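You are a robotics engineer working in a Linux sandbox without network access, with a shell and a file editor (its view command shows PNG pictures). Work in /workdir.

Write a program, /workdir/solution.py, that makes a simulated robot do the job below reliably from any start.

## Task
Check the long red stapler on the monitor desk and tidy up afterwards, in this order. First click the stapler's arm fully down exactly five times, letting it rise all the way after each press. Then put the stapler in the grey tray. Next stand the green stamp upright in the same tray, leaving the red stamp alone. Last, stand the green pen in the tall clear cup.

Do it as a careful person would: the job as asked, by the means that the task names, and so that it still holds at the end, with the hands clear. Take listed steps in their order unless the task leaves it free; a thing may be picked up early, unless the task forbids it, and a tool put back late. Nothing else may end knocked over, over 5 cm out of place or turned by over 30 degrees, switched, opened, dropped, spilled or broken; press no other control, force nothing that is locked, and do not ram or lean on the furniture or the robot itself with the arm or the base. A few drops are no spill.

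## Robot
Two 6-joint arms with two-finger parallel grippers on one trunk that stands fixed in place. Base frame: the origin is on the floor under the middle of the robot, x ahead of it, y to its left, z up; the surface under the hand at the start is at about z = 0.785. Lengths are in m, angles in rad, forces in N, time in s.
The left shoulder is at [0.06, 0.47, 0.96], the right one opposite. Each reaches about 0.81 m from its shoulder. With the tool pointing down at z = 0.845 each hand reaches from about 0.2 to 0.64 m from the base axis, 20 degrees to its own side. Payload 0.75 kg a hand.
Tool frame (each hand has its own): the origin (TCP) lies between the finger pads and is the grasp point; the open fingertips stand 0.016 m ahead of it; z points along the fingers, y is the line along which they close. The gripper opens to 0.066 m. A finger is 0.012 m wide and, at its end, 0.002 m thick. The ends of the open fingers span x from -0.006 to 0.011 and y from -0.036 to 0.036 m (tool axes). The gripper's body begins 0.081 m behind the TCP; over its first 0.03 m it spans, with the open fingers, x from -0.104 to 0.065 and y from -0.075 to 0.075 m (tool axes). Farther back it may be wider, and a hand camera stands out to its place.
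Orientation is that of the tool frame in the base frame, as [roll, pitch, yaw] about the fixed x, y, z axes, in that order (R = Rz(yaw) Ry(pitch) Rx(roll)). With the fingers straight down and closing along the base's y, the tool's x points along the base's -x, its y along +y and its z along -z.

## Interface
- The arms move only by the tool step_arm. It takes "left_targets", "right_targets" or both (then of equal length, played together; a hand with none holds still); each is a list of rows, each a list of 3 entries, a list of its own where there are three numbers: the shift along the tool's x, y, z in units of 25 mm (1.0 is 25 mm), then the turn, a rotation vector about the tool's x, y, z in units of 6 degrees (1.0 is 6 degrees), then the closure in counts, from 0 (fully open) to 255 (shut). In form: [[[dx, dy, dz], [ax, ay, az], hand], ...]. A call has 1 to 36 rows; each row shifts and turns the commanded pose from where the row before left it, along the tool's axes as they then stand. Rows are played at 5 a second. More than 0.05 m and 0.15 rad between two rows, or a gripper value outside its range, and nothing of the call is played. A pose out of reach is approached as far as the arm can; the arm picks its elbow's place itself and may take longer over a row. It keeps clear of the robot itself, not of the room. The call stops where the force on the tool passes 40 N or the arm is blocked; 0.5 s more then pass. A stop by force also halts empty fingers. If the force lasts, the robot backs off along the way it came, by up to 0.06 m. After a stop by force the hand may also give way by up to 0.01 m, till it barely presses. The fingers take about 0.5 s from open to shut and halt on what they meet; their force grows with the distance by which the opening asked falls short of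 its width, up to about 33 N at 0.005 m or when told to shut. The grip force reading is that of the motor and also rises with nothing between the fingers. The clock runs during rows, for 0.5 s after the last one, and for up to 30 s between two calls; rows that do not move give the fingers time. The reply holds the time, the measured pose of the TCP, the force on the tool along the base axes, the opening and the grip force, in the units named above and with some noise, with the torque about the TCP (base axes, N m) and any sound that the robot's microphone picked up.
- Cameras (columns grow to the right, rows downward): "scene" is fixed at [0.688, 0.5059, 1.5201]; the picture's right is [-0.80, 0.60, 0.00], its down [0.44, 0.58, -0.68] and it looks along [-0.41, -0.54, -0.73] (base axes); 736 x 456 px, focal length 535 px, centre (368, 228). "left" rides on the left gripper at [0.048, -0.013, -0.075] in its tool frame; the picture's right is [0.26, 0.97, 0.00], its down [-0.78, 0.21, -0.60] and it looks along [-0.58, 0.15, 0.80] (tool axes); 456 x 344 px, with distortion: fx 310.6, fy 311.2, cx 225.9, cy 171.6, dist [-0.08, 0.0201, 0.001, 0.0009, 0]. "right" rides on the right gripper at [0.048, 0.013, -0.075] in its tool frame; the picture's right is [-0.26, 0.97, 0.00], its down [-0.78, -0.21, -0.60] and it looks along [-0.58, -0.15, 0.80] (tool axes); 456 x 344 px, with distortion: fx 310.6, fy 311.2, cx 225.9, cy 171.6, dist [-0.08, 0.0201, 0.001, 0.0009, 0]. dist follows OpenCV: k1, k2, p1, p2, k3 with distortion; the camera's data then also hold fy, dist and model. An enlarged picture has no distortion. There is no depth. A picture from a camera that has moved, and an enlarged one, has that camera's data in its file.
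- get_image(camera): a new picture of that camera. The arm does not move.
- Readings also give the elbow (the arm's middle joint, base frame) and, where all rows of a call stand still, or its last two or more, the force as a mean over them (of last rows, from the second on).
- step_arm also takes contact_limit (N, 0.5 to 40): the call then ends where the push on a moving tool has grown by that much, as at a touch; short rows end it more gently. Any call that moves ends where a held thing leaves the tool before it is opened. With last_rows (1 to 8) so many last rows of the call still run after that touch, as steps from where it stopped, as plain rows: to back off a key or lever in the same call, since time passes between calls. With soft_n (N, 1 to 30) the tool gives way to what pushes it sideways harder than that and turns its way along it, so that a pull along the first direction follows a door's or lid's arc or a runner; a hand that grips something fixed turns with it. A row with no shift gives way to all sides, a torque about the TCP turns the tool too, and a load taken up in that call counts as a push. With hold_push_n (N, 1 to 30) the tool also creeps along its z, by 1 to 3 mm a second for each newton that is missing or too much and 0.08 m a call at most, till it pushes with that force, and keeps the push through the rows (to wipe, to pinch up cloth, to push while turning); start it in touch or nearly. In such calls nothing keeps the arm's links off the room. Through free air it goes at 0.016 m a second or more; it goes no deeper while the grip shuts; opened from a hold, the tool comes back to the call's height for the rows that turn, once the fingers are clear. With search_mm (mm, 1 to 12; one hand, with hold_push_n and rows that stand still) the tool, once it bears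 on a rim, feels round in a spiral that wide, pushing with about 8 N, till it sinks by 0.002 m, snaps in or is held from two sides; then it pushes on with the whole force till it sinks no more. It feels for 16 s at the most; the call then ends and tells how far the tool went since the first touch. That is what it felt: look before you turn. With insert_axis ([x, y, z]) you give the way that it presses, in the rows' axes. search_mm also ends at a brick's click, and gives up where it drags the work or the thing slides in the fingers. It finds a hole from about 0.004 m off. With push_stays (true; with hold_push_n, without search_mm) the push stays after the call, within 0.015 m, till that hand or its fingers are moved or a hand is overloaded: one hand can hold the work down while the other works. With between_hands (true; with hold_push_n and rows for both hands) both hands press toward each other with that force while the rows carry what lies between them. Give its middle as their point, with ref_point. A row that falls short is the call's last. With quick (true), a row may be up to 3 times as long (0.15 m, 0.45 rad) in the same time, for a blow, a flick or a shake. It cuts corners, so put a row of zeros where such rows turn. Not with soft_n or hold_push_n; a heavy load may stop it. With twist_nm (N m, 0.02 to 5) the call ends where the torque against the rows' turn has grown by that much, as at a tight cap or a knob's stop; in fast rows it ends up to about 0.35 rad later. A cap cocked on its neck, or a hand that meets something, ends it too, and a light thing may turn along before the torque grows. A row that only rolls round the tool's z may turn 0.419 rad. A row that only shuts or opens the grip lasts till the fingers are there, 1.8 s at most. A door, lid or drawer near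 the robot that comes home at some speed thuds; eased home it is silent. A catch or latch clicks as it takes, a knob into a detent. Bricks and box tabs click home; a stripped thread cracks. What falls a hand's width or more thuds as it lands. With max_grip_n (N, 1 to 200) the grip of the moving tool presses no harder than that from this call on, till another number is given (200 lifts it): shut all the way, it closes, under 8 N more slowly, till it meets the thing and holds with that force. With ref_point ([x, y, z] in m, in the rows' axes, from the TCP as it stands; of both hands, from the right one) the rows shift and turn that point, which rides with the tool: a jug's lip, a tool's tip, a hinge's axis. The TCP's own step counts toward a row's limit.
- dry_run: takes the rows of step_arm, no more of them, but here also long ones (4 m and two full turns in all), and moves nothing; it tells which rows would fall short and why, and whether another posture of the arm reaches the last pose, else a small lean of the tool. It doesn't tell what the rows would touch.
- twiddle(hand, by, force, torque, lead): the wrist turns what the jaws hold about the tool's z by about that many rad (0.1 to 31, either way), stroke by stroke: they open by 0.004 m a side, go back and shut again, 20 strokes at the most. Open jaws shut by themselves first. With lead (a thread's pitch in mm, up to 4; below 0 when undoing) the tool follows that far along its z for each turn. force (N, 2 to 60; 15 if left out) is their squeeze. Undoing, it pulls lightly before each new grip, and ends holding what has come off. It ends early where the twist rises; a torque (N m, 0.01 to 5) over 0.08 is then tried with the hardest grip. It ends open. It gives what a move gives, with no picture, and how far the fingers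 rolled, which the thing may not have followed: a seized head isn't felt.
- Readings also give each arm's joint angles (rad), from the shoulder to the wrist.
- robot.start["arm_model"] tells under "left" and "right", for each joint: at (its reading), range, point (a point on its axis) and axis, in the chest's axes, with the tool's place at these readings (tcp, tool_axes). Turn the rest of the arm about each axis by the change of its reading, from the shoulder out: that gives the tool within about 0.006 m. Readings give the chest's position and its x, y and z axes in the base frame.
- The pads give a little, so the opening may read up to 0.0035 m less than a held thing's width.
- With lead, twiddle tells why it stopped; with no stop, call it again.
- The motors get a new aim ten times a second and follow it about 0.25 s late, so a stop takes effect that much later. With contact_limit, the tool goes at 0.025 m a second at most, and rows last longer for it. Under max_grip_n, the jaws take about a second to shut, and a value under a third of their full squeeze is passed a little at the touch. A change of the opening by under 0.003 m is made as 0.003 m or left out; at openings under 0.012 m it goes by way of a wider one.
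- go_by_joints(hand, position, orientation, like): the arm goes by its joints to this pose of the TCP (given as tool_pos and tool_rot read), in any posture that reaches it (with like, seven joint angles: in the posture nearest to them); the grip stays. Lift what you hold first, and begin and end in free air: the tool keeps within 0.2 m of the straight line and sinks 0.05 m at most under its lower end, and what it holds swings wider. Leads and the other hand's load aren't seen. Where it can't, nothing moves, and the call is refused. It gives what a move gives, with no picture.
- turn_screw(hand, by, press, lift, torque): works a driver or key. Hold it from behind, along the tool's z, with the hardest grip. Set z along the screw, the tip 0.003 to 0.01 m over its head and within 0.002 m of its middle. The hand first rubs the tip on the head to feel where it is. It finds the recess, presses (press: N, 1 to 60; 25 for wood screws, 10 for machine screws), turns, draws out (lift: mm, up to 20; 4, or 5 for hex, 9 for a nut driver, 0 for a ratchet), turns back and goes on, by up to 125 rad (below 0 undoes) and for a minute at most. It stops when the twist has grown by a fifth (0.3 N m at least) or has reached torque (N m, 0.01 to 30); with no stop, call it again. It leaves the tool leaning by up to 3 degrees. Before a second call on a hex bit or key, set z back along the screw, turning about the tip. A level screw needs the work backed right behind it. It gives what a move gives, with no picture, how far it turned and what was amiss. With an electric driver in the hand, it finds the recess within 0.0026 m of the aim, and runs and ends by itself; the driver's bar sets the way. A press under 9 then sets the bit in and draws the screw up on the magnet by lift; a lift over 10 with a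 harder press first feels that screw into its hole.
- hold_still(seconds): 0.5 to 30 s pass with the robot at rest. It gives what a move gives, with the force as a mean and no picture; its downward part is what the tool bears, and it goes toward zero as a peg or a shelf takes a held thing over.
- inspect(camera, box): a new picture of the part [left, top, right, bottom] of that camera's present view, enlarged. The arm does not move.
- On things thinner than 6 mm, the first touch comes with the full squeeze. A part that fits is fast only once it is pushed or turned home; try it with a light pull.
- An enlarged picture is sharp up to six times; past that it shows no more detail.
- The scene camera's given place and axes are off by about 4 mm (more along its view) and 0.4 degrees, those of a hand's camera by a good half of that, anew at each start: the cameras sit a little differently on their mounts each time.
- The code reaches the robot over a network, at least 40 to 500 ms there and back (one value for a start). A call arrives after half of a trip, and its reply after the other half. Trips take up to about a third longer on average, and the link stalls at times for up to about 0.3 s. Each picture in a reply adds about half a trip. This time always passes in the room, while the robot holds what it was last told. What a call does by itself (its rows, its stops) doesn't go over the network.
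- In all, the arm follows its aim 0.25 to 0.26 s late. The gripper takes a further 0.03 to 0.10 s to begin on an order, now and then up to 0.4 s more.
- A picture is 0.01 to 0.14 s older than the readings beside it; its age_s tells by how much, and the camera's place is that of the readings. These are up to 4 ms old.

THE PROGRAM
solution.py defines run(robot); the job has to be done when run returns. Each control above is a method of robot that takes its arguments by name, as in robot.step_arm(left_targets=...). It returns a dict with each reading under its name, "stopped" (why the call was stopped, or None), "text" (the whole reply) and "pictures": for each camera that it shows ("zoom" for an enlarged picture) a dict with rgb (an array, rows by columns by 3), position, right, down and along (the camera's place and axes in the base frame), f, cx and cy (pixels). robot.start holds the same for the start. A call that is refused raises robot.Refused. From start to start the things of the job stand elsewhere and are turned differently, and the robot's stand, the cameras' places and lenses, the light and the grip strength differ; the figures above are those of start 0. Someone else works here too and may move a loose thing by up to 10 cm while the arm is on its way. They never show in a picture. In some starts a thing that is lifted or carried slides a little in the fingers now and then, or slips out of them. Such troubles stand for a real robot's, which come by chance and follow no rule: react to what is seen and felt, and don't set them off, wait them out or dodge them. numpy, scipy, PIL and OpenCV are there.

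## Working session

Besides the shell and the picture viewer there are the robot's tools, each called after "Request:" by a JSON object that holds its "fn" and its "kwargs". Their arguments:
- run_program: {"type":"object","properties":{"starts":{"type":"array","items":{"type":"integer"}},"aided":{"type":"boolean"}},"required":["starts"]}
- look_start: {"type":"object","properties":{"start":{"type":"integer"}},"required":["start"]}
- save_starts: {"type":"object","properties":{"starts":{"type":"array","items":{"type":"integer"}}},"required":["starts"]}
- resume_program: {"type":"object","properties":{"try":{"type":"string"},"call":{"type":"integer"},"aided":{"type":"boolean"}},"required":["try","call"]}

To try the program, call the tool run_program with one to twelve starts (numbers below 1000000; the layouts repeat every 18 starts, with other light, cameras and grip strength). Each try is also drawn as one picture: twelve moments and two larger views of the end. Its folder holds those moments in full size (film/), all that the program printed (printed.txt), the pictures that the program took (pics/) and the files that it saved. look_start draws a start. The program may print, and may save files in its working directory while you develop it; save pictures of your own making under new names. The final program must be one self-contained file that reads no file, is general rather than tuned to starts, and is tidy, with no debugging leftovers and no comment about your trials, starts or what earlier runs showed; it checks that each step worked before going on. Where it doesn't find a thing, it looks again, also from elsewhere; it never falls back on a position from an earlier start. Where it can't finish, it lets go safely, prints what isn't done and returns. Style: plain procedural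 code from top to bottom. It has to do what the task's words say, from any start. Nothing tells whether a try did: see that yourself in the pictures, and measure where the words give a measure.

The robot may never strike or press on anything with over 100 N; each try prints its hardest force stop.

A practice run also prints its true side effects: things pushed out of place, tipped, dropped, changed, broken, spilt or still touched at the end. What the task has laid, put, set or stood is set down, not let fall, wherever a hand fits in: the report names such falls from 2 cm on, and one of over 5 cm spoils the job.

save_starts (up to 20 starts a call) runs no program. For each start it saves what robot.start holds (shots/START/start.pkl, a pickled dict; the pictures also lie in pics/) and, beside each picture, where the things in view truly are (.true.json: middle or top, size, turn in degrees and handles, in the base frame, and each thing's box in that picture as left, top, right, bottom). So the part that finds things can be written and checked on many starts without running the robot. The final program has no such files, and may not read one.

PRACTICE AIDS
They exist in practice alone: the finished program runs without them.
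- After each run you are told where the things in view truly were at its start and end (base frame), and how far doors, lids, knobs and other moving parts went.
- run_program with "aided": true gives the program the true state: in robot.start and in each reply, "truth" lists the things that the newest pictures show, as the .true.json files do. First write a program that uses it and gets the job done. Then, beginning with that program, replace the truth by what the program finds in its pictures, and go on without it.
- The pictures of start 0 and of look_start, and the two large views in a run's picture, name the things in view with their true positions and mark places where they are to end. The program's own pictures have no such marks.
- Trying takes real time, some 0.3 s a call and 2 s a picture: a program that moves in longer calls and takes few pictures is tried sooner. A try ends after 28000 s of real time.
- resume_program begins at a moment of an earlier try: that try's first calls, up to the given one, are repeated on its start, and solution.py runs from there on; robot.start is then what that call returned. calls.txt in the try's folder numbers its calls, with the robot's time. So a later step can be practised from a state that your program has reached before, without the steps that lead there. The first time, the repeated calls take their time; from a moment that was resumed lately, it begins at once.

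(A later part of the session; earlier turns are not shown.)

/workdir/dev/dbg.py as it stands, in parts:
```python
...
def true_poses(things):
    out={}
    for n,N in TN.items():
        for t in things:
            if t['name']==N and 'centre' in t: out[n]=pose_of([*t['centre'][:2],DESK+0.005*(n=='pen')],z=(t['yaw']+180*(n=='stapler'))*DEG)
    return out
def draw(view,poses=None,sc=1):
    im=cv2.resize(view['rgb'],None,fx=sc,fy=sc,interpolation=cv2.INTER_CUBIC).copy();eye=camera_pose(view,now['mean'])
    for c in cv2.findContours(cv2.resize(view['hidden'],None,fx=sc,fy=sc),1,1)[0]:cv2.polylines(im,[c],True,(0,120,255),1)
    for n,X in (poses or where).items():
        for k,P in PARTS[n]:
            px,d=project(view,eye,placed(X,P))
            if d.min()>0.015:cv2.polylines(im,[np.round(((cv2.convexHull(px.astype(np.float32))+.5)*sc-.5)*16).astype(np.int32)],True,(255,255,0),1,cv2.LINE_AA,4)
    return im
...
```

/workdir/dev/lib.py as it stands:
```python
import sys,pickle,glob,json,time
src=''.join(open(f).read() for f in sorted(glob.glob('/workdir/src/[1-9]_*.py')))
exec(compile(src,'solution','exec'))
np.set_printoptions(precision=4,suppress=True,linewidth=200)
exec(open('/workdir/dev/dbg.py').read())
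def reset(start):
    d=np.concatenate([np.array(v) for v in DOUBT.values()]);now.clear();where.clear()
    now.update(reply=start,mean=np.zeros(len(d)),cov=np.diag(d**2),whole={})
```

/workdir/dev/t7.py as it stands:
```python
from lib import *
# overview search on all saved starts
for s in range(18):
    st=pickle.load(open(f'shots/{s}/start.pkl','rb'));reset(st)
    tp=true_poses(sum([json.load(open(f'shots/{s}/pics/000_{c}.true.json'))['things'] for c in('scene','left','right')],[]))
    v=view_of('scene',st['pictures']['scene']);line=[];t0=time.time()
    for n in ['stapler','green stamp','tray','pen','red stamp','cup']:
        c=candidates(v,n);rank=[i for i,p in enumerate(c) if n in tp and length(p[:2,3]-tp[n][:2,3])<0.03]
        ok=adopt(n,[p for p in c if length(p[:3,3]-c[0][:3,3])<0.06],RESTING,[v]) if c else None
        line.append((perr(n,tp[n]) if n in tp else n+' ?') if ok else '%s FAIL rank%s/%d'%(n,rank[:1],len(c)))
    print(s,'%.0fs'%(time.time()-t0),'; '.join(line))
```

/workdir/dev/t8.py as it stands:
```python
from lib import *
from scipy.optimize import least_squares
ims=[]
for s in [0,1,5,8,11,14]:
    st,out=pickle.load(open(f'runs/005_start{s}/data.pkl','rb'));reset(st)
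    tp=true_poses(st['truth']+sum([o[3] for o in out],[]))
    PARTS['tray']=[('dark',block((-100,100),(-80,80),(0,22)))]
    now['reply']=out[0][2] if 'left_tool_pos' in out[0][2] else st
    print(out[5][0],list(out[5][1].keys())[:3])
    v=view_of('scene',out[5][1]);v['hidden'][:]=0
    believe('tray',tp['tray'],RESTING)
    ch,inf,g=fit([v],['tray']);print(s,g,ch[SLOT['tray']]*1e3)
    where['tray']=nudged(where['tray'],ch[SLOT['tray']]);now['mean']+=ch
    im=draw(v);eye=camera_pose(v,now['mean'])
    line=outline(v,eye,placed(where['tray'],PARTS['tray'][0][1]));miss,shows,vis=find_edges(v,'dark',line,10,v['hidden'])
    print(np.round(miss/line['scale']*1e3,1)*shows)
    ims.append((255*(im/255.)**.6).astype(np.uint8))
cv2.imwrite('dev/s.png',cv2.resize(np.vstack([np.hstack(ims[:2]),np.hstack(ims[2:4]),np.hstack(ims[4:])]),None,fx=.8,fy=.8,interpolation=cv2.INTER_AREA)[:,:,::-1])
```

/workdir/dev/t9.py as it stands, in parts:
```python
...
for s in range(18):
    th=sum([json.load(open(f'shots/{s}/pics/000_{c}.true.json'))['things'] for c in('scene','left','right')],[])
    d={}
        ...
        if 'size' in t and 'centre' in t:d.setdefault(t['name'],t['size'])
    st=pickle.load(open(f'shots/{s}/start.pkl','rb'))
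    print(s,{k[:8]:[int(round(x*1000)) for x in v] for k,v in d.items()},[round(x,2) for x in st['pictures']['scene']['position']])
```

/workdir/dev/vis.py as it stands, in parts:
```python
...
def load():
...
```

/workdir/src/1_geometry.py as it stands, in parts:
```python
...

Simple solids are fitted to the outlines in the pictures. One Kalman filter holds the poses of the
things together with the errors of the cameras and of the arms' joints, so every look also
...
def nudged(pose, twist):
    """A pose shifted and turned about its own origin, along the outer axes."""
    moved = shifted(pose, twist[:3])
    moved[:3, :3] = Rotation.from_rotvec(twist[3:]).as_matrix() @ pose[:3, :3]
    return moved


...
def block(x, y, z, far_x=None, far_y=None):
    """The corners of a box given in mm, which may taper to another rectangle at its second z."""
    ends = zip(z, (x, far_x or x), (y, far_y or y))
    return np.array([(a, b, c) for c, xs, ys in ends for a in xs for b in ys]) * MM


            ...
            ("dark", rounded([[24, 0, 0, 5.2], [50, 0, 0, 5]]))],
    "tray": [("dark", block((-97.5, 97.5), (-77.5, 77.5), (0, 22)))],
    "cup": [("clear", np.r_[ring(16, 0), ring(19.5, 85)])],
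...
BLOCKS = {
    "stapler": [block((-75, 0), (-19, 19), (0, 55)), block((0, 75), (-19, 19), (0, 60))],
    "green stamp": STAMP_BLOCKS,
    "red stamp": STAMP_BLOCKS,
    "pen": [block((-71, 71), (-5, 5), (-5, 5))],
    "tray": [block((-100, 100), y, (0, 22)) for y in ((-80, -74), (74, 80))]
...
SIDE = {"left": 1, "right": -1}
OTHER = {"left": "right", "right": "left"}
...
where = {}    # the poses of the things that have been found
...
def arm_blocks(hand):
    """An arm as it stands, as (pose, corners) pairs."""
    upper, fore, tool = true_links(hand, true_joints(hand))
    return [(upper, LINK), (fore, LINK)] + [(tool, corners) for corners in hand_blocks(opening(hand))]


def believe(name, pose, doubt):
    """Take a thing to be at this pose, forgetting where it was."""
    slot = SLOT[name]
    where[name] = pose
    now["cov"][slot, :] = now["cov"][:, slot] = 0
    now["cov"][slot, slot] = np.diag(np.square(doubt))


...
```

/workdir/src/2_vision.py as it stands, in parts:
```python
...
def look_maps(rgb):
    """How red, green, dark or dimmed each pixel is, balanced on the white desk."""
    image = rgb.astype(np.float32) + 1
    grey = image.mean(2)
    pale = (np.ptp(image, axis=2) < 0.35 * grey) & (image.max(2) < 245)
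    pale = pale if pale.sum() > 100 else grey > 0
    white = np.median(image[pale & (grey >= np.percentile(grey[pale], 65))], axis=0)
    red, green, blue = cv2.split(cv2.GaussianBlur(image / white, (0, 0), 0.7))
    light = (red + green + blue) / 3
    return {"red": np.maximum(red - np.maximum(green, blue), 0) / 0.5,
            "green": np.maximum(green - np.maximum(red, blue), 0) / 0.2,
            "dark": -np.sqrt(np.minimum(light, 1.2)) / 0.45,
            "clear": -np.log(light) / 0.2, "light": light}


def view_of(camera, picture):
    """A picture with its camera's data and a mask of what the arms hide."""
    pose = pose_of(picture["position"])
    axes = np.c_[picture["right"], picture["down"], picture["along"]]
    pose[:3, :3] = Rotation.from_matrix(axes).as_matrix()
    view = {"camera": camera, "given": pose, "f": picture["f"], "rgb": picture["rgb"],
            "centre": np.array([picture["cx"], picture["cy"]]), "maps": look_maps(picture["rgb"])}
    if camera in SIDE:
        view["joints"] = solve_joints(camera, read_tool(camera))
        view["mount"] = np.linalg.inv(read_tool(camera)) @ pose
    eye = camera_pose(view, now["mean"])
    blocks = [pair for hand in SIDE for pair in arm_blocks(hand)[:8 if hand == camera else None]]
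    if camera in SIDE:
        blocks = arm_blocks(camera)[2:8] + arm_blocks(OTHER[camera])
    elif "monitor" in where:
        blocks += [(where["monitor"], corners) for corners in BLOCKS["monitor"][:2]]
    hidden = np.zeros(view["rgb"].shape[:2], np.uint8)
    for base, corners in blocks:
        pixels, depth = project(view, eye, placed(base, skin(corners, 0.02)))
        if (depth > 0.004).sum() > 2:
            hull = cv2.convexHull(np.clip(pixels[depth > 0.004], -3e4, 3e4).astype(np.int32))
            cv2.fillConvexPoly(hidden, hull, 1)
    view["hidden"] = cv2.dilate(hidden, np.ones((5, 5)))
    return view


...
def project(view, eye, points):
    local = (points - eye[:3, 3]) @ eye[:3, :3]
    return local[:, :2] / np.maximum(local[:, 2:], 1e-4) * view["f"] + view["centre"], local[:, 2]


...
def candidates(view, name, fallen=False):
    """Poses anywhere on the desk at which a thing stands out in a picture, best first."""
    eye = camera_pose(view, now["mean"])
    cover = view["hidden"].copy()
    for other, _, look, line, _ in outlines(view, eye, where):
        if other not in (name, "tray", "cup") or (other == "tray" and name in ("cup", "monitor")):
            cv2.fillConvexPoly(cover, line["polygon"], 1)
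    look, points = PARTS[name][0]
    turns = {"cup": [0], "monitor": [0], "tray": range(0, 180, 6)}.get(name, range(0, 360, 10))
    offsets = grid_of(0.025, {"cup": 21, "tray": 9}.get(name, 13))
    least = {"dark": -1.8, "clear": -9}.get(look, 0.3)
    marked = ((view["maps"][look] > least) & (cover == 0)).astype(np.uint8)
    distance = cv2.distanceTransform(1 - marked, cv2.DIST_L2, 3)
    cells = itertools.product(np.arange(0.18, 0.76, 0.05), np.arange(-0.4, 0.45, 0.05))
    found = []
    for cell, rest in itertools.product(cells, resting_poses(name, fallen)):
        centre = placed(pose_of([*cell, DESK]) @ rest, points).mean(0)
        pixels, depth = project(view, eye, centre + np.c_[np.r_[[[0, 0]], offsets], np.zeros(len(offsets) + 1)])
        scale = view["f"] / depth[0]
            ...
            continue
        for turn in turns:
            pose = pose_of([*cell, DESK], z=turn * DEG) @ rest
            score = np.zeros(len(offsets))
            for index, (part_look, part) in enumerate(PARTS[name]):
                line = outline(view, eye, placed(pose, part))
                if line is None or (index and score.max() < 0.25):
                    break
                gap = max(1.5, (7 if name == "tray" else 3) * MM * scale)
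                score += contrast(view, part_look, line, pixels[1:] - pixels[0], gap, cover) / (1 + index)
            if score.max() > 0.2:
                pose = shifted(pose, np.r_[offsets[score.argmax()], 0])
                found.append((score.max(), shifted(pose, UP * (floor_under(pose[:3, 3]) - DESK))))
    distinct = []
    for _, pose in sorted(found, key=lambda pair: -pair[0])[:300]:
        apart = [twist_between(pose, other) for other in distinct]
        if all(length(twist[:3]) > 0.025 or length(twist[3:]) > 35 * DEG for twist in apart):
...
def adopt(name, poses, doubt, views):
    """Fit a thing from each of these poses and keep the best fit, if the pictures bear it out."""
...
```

View /workdir/dev/s.png

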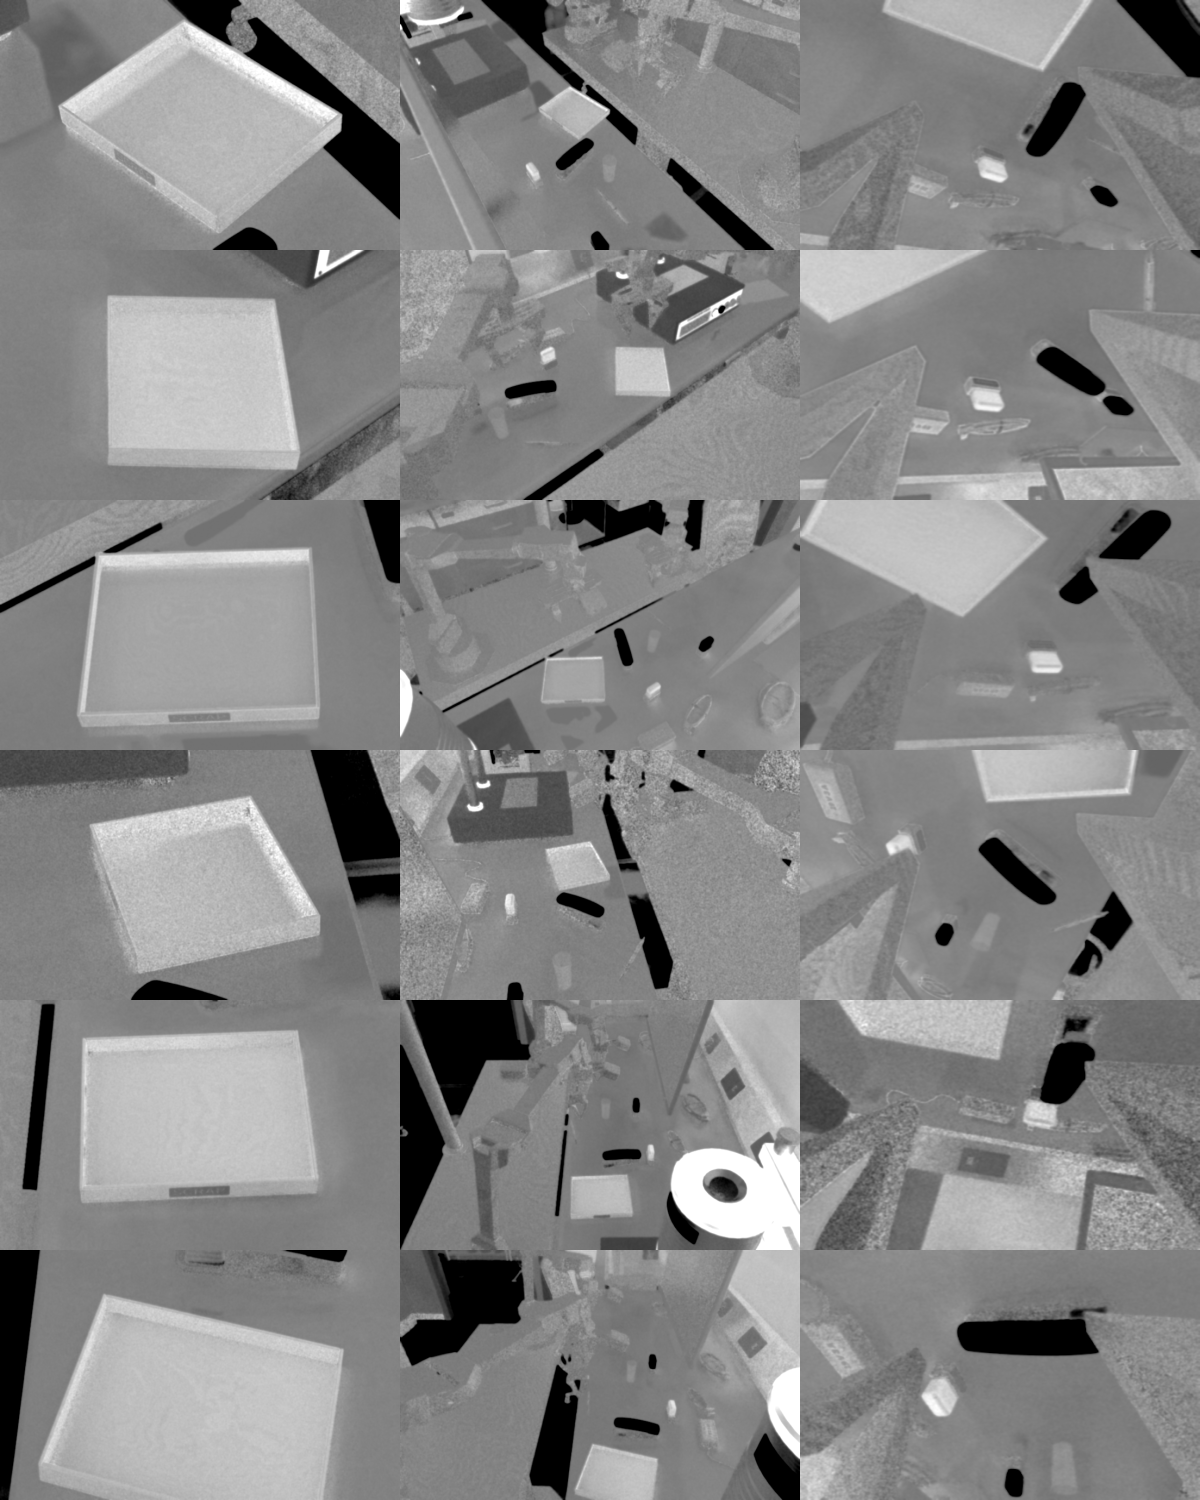

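```bash
cd /workdir && python3 - <<'E'
import re
p='src/2_vision.py';s=open(p).read()
s=s.replace('''"""How red, green, dark or dimmed each pixel is, balanced on the white desk."""''','''"""How red, green, slate grey, dark or dimmed each pixel is, balanced on the white desk."""''')
s=s.replace('''            "dark": -np.sqrt''','''            "slate": np.clip((blue - red) / (light + 0.1), -0.05, 0.2) / 0.15,
            "dark": -np.sqrt''')
s=s.replace('''    blocks = [pair for hand in SIDE for pair in arm_blocks(hand)[:8 if hand == camera else None]]
    if camera in SIDE:
        blocks = arm_blocks(camera)[2:8] + arm_blocks(OTHER[camera])
    elif "monitor" in where:
        blocks += [(where["monitor"], corners) for corners in BLOCKS["monitor"][:2]]
''','''    blocks = [pair for hand in SIDE for pair in arm_blocks(hand)[slice(2, 8) if hand == camera else slice(None)]]
    if camera == "scene" and "monitor" in where:
        blocks += [(where["monitor"], corners) for corners in BLOCKS["monitor"][:2]]
''')
s=s.replace('''(7 if name == "tray" else 3)''','''(5 if name == "tray" else 3)''')
open(p,'w').write(s)
p='src/1_geometry.py';s=open(p).read()
s=s.replace('''[("dark", block((-97.5, 97.5), (-77.5, 77.5), (0, 22)))]''','''[("slate", block((-100, 100), (-80, 80), (0, 22)))]''')
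open(p,'w').write(s)
E
sed -i "s/PARTS\['tray'\]=.*//; s/find_edges(v,'dark'/find_edges(v,'slate'/" dev/t8.py; python3 dev/t8.py | grep tray.:
cat > dev/t10.py <<'E'
from lib import *
ims=[]
for s in range(18):
    st=pickle.load(open(f'shots/{s}/start.pkl','rb'));reset(st)
    tp=true_poses(sum([json.load(open(f'shots/{s}/pics/000_{c}.true.json'))['things'] for c in('scene','left','right')],[]))
    v=view_of('scene',st['pictures']['scene']);px=project(v,v['given'],tp['cup'][None,:3,3]+[0,0,.04])[0][0]
    cut=lambda a:cv2.resize(cv2.getRectSubPix(a,(70,80),tuple(px)),None,fx=2,fy=2,interpolation=cv2.INTER_CUBIC)
    g=lambda a:cv2.cvtColor(np.clip(a,0,255).astype(np.uint8),cv2.COLOR_GRAY2RGB)
    ims.append(np.hstack([cut(v['rgb']),cut(g(90+v['maps']['clear']*80)),cut(g(90+v['maps']['slate']*300))]))
cv2.imwrite('dev/s.png',np.vstack([np.hstack(ims[i:i+3]) for i in range(0,18,3)])[:,:,::-1])
E
python3 dev/t10.py
```

```text
0 {'tray': {'seen': np.float64(1.0), 'met': np.float64(1.0), 'score': np.float64(1.0)}} [-2.6714 -6.1302  0.0032  0.095   0.0395 -6.7024]
1 {'tray': {'seen': np.float64(1.0), 'met': np.float64(1.0), 'score': np.float64(1.0)}} [ 5.2252 -1.0296 -0.0092  0.1812  0.1549  5.2548]
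5 {'tray': {'seen': np.float64(1.0), 'met': np.float64(0.984375), 'score': np.float64(0.96875)}} [ 2.6496  0.3381 -0.0146 -0.1004 -0.181   1.2476]
8 {'tray': {'seen': np.float64(1.0), 'met': np.float64(0.78125), 'score': np.float64(0.5625)}} [ 0.3215 -2.2888 -0.0067  0.0296 -0.0669 -3.2774]
11 {'tray': {'seen': np.float64(1.0), 'met': np.float64(1.0), 'score': np.float64(1.0)}} [-5.1775  6.5974  0.0135  0.1319 -0.0195 12.14  ]
14 {'tray': {'seen': np.float64(0.6875), 'met': np.float64(1.0), 'score': np.float64(0.6875)}} [-1.7691 -3.7334  0.0029 -0.0246  0.0379  8.0178]
```

View /workdir/dev/s.png

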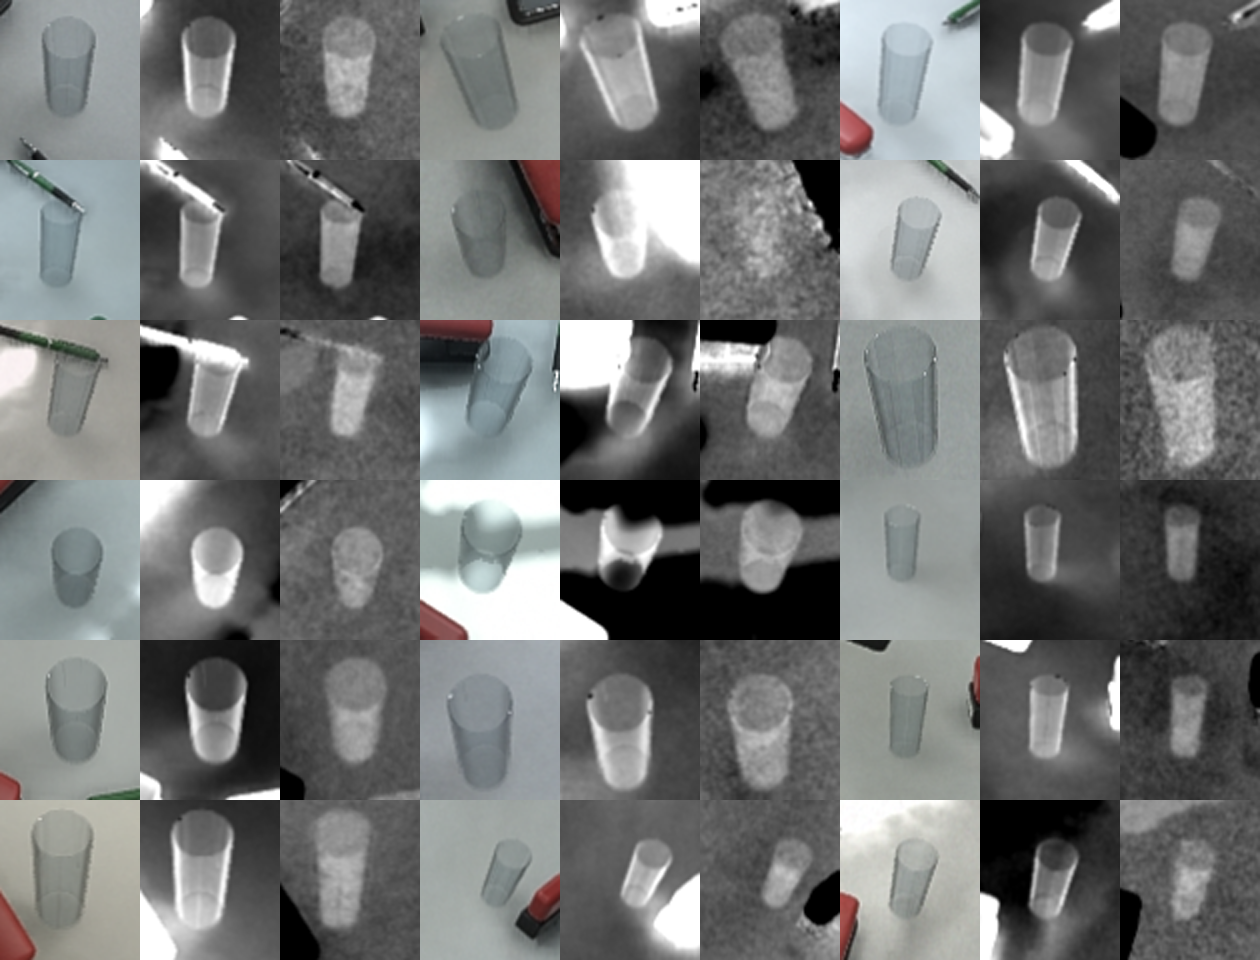

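```bash
cd /workdir && python3 - <<'E'
p='src/2_vision.py';s=open(p).read()
s=s.replace('''"slate": np.clip((blue - red) / (light + 0.1), -0.05, 0.2) / 0.15,''','''"slate": cv2.GaussianBlur(np.clip((blue - red) / (light + 0.1), -0.05, 0.2), (0, 0), 1) / 0.15,''')
s=s.replace('''{"dark": -1.8, "clear": -9}''','''{"dark": -1.8, "clear": -9}''')
open(p,'w').write(s)
E
python3 dev/t8.py | grep tray.: ; python3 dev/t7.py
```

```text
0 {'tray': {'seen': np.float64(1.0), 'met': np.float64(0.984375), 'score': np.float64(0.96875)}} [-2.5904 -6.1343  0.003   0.0877  0.065  -7.3528]
1 {'tray': {'seen': np.float64(1.0), 'met': np.float64(1.0), 'score': np.float64(1.0)}} [ 5.279  -1.0645 -0.0091  0.1947  0.1691  5.5559]
5 {'tray': {'seen': np.float64(1.0), 'met': np.float64(0.984375), 'score': np.float64(0.96875)}} [ 2.551   0.3531 -0.0153 -0.0962 -0.2043  1.9031]
8 {'tray': {'seen': np.float64(1.0), 'met': np.float64(0.828125), 'score': np.float64(0.65625)}} [ 0.695  -1.7409 -0.0059  0.0287 -0.0871  0.4563]
11 {'tray': {'seen': np.float64(1.0), 'met': np.float64(1.0), 'score': np.float64(1.0)}} [-5.1672  6.7107  0.0132  0.1207 -0.0252 12.1207]
14 {'tray': {'seen': np.float64(0.6875), 'met': np.float64(1.0), 'score': np.float64(0.6875)}} [-1.7463 -3.689   0.0028 -0.0273  0.0375  8.1308]
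0 4s stapler -1.6 -5.5 0.0|1; green stamp -0.1 -4.3 -0.0|-2; tray -1.1 -6.9 -0.0|0; pen 1.1 -5.5 -0.0|1; red stamp 0.6 -4.7 0.0|0; cup -0.8 -6.3 0.0|0
1 4s stapler 5.5 -0.2 -0.0|-0; green stamp 6.3 -1.4 0.0|1; tray 7.2 -3.1 -0.0|0; pen 7.5 -3.4 -0.0|-0; red stamp FAIL rank[]/0; cup 6.6 -3.0 0.0|0
2 4s stapler -8.1 -3.0 -0.0|-1; green stamp -6.6 -4.5 0.0|0; tray FAIL rank[0]/6; pen -11.6 1.6 -0.0|-1; red stamp -8.5 -2.3 0.0|0; cup -10.2 -3.1 0.0|0
3 6s stapler 0.8 -17.3 0.0|0; green stamp 0.2 -15.8 0.0|0; tray 0.8 -15.4 -0.0|0; pen -3.2 -17.9 -0.0|-1; red stamp -2.6 -19.4 -0.0|1; cup -2.0 -17.5 0.0|0
4 3s stapler 3.5 -1.6 0.0|-0; green stamp 3.6 -2.0 -0.0|-1; tray 3.4 -2.9 -0.0|-0; pen 4.3 -2.2 -0.0|-2; red stamp FAIL rank[]/0; cup FAIL rank[0]/6
5 4s stapler 5.4 -2.3 0.0|-0; green stamp 6.3 -2.6 0.0|0; tray 6.7 -3.6 -0.0|0; pen 3.1 -1.1 -0.0|-1; red stamp 4.2 -2.5 -0.0|0; cup 3.3 -2.6 0.0|0
6 4s stapler -4.1 2.7 0.0|-1; green stamp -3.4 2.1 0.0|-1; tray -4.2 2.0 -0.0|0; pen -6.1 2.7 -0.0|2; red stamp -5.9 2.8 -0.0|3; cup -6.0 3.3 0.0|0
7 6s stapler -7.1 5.8 -0.0|0; green stamp -7.1 6.3 -0.0|1; tray -6.8 5.2 -0.0|1; pen -13.4 8.7 -0.0|0; red stamp FAIL rank[]/6; cup FAIL rank[0]/6
8 4s stapler 1.4 5.8 0.0|0; green stamp 0.7 6.2 -0.0|1; tray 0.9 4.8 -0.0|0; pen -2.2 3.5 -0.0|-0; red stamp -1.2 4.0 -0.0|1; cup -0.8 3.6 0.0|0
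9 3s stapler 4.0 9.6 -0.0|0; green stamp 3.3 9.5 -0.0|-1; tray 3.7 7.0 -0.0|-0; pen 0.8 4.5 -0.0|0; red stamp FAIL rank[]/0; cup 0.5 4.2 0.0|0
10 3s stapler -1.6 -5.7 0.0|-0; green stamp 2.2 -3.2 0.0|-1; tray 2.1 -4.1 -0.0|0; pen 0.8 -5.4 -0.0|0; red stamp 2.1 -2.3 -0.0|-0; cup 1.9 -2.9 0.0|0
11 6s stapler -8.0 14.6 0.0|-0; green stamp -8.1 12.6 0.0|0; tray -8.0 9.8 0.0|1; pen -11.3 18.5 -0.0|1; red stamp -10.4 15.1 -0.0|-0; cup -10.3 14.3 0.0|0
12 3s stapler -6.3 -3.2 -0.0|1; green stamp -7.1 -3.9 -0.0|0; tray -7.7 -4.7 -0.0|1; pen -9.5 -8.6 -0.0|-1; red stamp FAIL rank[]/0; cup -8.8 -8.2 0.0|0
13 4s stapler 8.8 8.4 -0.0|-0; green stamp 8.5 8.6 -0.0|-1; tray 10.1 7.2 -0.0|-0; pen 6.3 4.1 -0.0|-2; red stamp 6.5 5.0 -0.0|-1; cup 5.8 3.9 0.0|0
14 4s stapler -3.5 -1.5 0.0|0; green stamp -4.0 -1.9 0.0|-0; tray -3.2 -3.2 -0.0|0; pen -3.9 6.5 0.0|1; red stamp -4.6 1.5 -0.0|-1; cup -3.9 0.9 0.0|0
15 4s stapler 3.8 -3.4 0.0|-0; green stamp 3.8 -3.8 0.0|-0; tray 2.2 -5.7 -0.0|0; pen 3.9 -0.4 -0.0|-0; red stamp FAIL rank[0]/2; cup 2.8 -2.5 0.0|0
16 4s stapler 3.7 7.9 0.0|-0; green stamp 5.9 4.9 0.0|-0; tray 1.3 5.2 -0.0|-1; pen 5.7 11.8 -0.0|0; red stamp ?; cup 7.9 9.5 0.0|0
17 5s stapler 0.6 -1.0 -0.0|-1; green stamp 0.8 -2.4 0.0|-2; tray -3.7 -2.8 -0.0|-0; pen -4.6 0.9 -0.0|-3; red stamp -0.1 -3.4 0.0|0; cup -4.4 -1.7 0.0|0
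```

```bash
cd /workdir && cat > dev/t11.py <<'E'
from lib import *
ims=[]
for s,n in [(2,'tray'),(4,'cup'),(7,'cup')]:
    st=pickle.load(open(f'shots/{s}/start.pkl','rb'));reset(st)
    tp=true_poses(sum([json.load(open(f'shots/{s}/pics/000_{c}.true.json'))['things'] for c in('scene','left','right')],[]))
    v=view_of('scene',st['pictures']['scene'])
    for m in ['stapler','green stamp','pen']:
        c=candidates(v,m);adopt(m,c[:1],RESTING,[v])
    c=candidates(v,n);believe(n,c[0],RESTING);ch,_,g=fit([v],[n]);print(g);where[n]=nudged(where[n],ch[SLOT[n]])
    px=project(v,v['given'],tp[n][None,:3,3]+[0,0,.02])[0][0];k=3 if n=='tray' else 6
    ims.append(cv2.getRectSubPix(draw(v,sc=k),(420,420),tuple(px*k)))
    ims.append(cv2.getRectSubPix(cv2.resize(cv2.cvtColor(np.clip(60+v['maps'][PARTS[n][0][0]]*90,0,255).astype(np.uint8),8),None,fx=k,fy=k),(420,420),tuple(px*k)))
cv2.imwrite('dev/s.png',np.vstack([np.hstack(ims[::2]),np.hstack(ims[1::2])])[:,:,::-1])
E
python3 dev/t11.py
```

```text
{'tray': {'seen': np.float64(0.703125), 'met': np.float64(0.6444444444444445), 'score': np.float64(0.203125)}}
{'cup': {'seen': np.float64(0.921875), 'met': np.float64(0.4745762711864407), 'score': np.float64(-0.046875)}}
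{'cup': {'seen': np.float64(0.859375), 'met': np.float64(0.7818181818181819), 'score': np.float64(0.484375)}}
```

View /workdir/dev/s.png

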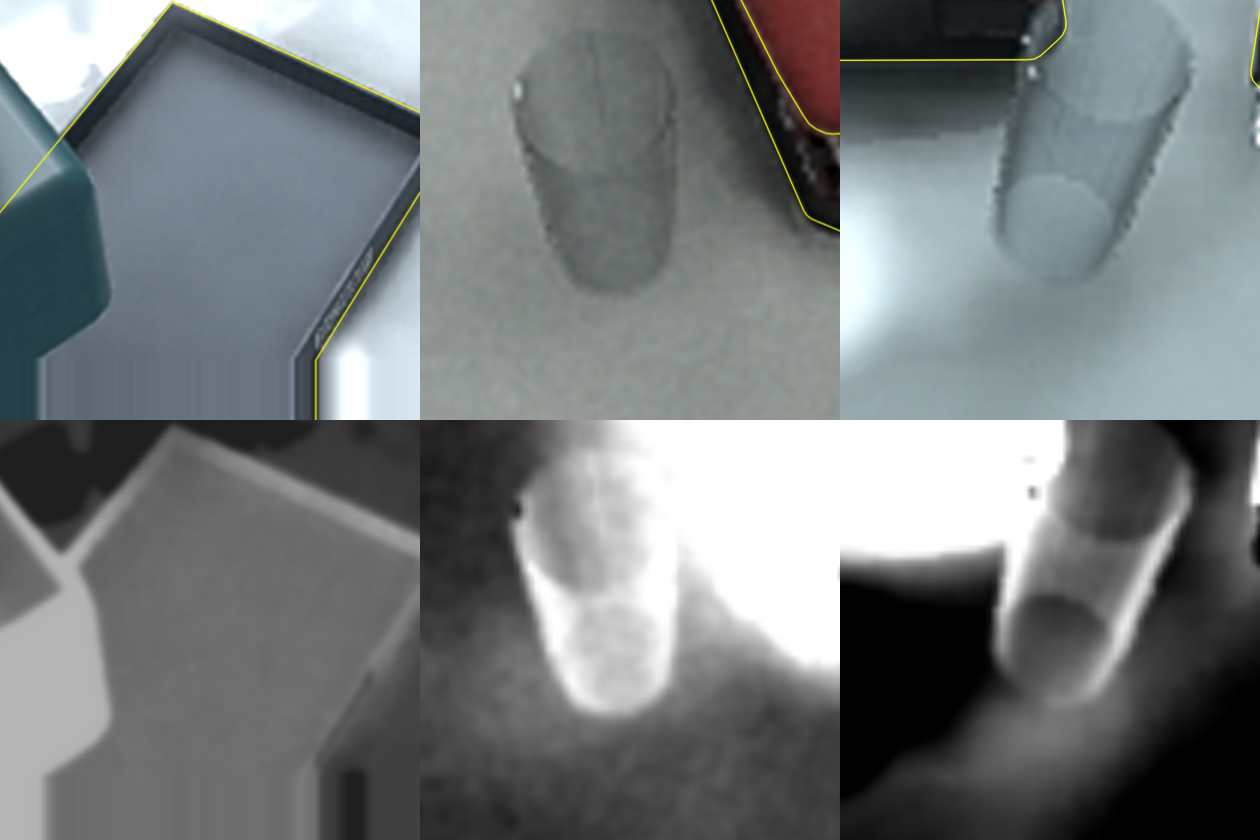

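```bash
cd /workdir
cat > dev/t12.py <<'E'
from lib import *
for s in range(18):
    st=pickle.load(open(f'shots/{s}/start.pkl','rb'))
    tp=true_poses(sum([json.load(open(f'shots/{s}/pics/000_{c}.true.json'))['things'] for c in('scene','left','right')],[]))
    S=tp['green stamp'][:2,3]
    print(s,S,{n:np.round(p[:2,3]-S,2).tolist() for n,p in tp.items() if n not in('green stamp','red stamp')})
print(st['arm_model']['left']['range'],st['arm_model']['right']['range'])
c=pickle.load(open('dev/camfit2.pkl','rb'));print(list(c.items())[:1])
st,out=pickle.load(open(f'runs/005_start0/data.pkl','rb'));print([(o[0],round(o[1]['f'])) for o in out]);print(out[7][2].keys())
E
python3 dev/t12.py; cat dev/t3.py | head -30
```

```text
0 [0.56 0.03] {'stapler': [-0.13, 0.02], 'pen': [-0.13, 0.2], 'tray': [-0.24, -0.17], 'cup': [-0.18, 0.12]}
1 [0.56 0.03] {'stapler': [-0.09, 0.11], 'pen': [-0.25, 0.15], 'tray': [-0.2, -0.21], 'cup': [-0.14, 0.24]}
2 [ 0.56 -0.02] {'stapler': [-0.16, -0.0], 'pen': [-0.17, 0.26], 'tray': [-0.11, -0.24], 'cup': [-0.13, 0.08]}
3 [ 0.51 -0.02] {'stapler': [-0.24, 0.01], 'pen': [-0.23, 0.19], 'tray': [-0.1, -0.18], 'cup': [-0.12, 0.09]}
4 [ 0.56 -0.02] {'stapler': [-0.16, 0.02], 'pen': [-0.18, 0.23], 'tray': [-0.19, -0.22], 'cup': [-0.09, 0.06]}
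5 [ 0.51 -0.02] {'stapler': [-0.19, 0.03], 'pen': [-0.23, 0.24], 'tray': [-0.19, -0.17], 'cup': [-0.14, 0.13]}
6 [ 0.56 -0.02] {'stapler': [-0.1, -0.02], 'pen': [-0.25, 0.23], 'tray': [-0.21, -0.21], 'cup': [-0.15, 0.19]}
7 [0.56 0.03] {'stapler': [-0.18, 0.06], 'pen': [-0.2, 0.2], 'tray': [-0.16, -0.22], 'cup': [-0.11, 0.12]}
8 [ 0.56 -0.02] {'stapler': [-0.18, 0.02], 'pen': [-0.29, 0.17], 'tray': [-0.18, -0.2], 'cup': [-0.13, 0.22]}
9 [ 0.56 -0.02] {'stapler': [-0.2, -0.02], 'pen': [-0.19, 0.25], 'tray': [-0.24, -0.24], 'cup': [-0.15, 0.09]}
10 [ 0.56 -0.02] {'stapler': [-0.23, -0.02], 'pen': [-0.16, 0.08], 'tray': [-0.25, -0.16], 'cup': [-0.1, 0.27]}
11 [ 0.51 -0.02] {'stapler': [-0.11, -0.01], 'pen': [-0.29, 0.15], 'tray': [-0.18, -0.16], 'cup': [-0.16, 0.25]}
12 [ 0.56 -0.02] {'stapler': [-0.1, 0.09], 'pen': [-0.26, 0.17], 'tray': [-0.2, -0.19], 'cup': [-0.21, 0.11]}
13 [ 0.56 -0.02] {'stapler': [-0.07, 0.12], 'pen': [-0.26, 0.14], 'tray': [-0.2, -0.23], 'cup': [-0.1, 0.26]}
14 [0.61 0.03] {'stapler': [-0.12, -0.08], 'pen': [-0.28, 0.07], 'tray': [-0.18, -0.23], 'cup': [-0.12, 0.2]}
15 [ 0.56 -0.07] {'stapler': [-0.12, 0.12], 'pen': [-0.23, 0.26], 'tray': [-0.21, -0.15], 'cup': [-0.18, 0.15]}
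16 [0.61 0.03] {'stapler': [-0.14, -0.02], 'pen': [-0.18, 0.14], 'tray': [-0.2, -0.24], 'cup': [-0.08, 0.26]}
17 [ 0.56 -0.02] {'stapler': [-0.11, 0.03], 'pen': [-0.27, 0.06], 'tray': [-0.14, -0.18], 'cup': [-0.15, 0.14]}
[[-3.05433, 3.05433], [-1.81514, 1.22173], [0.0, 0.0], [0.03491, 3.10669], [-3.05433, 3.05433], [-1.8326, 2.19911], [-3.05433, 3.05433]] [[-3.05433, 3.05433], [-1.81514, 1.22173], [0.0, 0.0], [0.03491, 3.10669], [-3.05433, 3.05433], [-1.8326, 2.19911], [-3.05433, 3.05433]]
[((0, 6), (array([ 0.0031, -0.0021, -0.0018,  0.0389, -0.0174, -0.0641]), array([[ 0.,  0.,  0., -0.,  0., -0.],
       [ 0.,  0.,  0., -0.,  0., -0.],
       [ 0.,  0.,  0., -0.,  0., -0.],
       [-0., -0., -0.,  0., -0.,  0.],
       [ 0.,  0.,  0., -0.,  0., -0.],
       [-0., -0., -0.,  0., -0.,  0.]]), 999, 1))]
[('scene', 535), ('stapler', 2237), ('passed stamp', 3639), ('pen', 2177), ('tall sample cup', 3126), ('scrap tray', 2102), ('left', 292), ('left', 292), ('left', 292), ('left', 292), ('left', 292), ('left', 292), ('left', 292), ('left', 292), ('left', 292), ('left', 292), ('left', 292), ('left', 292), ('left', 292), ('left', 292), ('right', 292), ('right', 292), ('right', 292), ('right', 292), ('right', 292), ('right', 292), ('right', 292), ('right', 292), ('right', 292), ('right', 292), ('right', 292), ('right', 292), ('right', 292), ('right', 292)]
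dict_keys(['stopped', 'text', 'clock', 'left_tool_pos', 'left_tool_rot', 'left_wrist_force', 'left_mean force', 'left_torque', 'left_gripper_width', 'left_grasp_force', 'left_joint angles', 'left_elbow', 'right_tool_pos', 'right_tool_rot', 'right_wrist_force', 'right_mean force', 'right_torque', 'right_gripper_width', 'right_grasp_force', 'right_joint angles', 'right_elbow', 'chest position', 'chest axes', 'truth', 'pictures', 'cmd'])
from vis import *
import scipy.sparse as sp, scipy.sparse.linalg as sl, copy
D=load();res=pickle.load(open('dev/camfit.pkl','rb'));spec=copy.deepcopy(SPEC)
pics=[];X={};idx={};prior=[]
def var(key,sig):
    if key not in idx: idx[key]=len(prior)+np.arange(len(sig));prior.extend(sig);X[key]=np.zeros(len(sig))
    return idx[key]
M=build(spec)
for s,(st,out,poses) in D.items():
    bl={h:fingers(out,h) for h in['left','right']}
    for n in poses:var((s,n),[.0004,.0004,.005])
    var((s,'scene'),[.004]*3+[.007]*3);c=out[0][1];cen=c['position']
    X[s,'scene']=fitcam(c,features(c['rgb']),M,poses,np.zeros(c['rgb'].shape[:2],np.uint8),cen,[.004]*3+[.007]*3,reaches=(12,8,5,3,3))[0]
    for i,o in enumerate(out):
        c=o[1]
        if i<6: pics.append((s,(s,'scene'),c,cen,np.zeros(c['rgb'].shape[:2],np.uint8),features(c['rgb'])))
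        elif (s,i) in res and res[s,i][3]>0.55 and res[s,i][2]>200:
            var((s,i),[.02]*3+[.1]*3);X[s,i]=res[s,i][0].copy();pics.append((s,(s,i),c,pose(o[2],o[0])[0],bl[o[0]],features(c['rgb'])))
for n,ps in spec.items():
    for pi,(k,S,mx) in enumerate(ps):var((n,pi),[.003]*(4*len(S)))
for k in['red','green','dark']:var(k,[1.])
for it,reach in enumerate([8,5,4,3,3]):
    sp2={n:[(k,np.array(S)+X[n,pi].reshape(-1,4)*1e3,mx) for pi,(k,S,mx) in enumerate(ps)] for n,ps in spec.items()};M=build(sp2)
    Hs=np.diag(1/np.square(prior));x0=np.concatenate([X[k] for k in idx]);b=-x0/np.square(prior);stat={}
    for s,key,c,cen,block,F in pics:
        poses={n:twist(np.r_[X[s,n][:2],0,0,0,X[s,n][2]],P[:3,3])@P for n,P in D[s][2].items()};C=twist(X[key],cen)@camM(c)
        for n,pi,P,uv,nr,e,w in samples(c,C,F,M,poses,block,reach):
            g=grad(c,C,P,nr);O=poses[n];base=n.replace('redstamp','stamp');_,S,mx=sp2[base][pi];kind=M[n][pi][0]
            gl=g@O[:3,:3];sg=np.c_[np.sign(gl[:,0]) if mx else np.ones(len(g)),np.sign(gl[:,1]),np.ones(len(g))];ga=np.c_[gl*sg,np.linalg.norm(g,axis=1)]
            j=np.argmax(ga@S.T,1);Js=np.zeros((len(g),len(S),4));Js[np.arange(len(g)),j]=ga
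```

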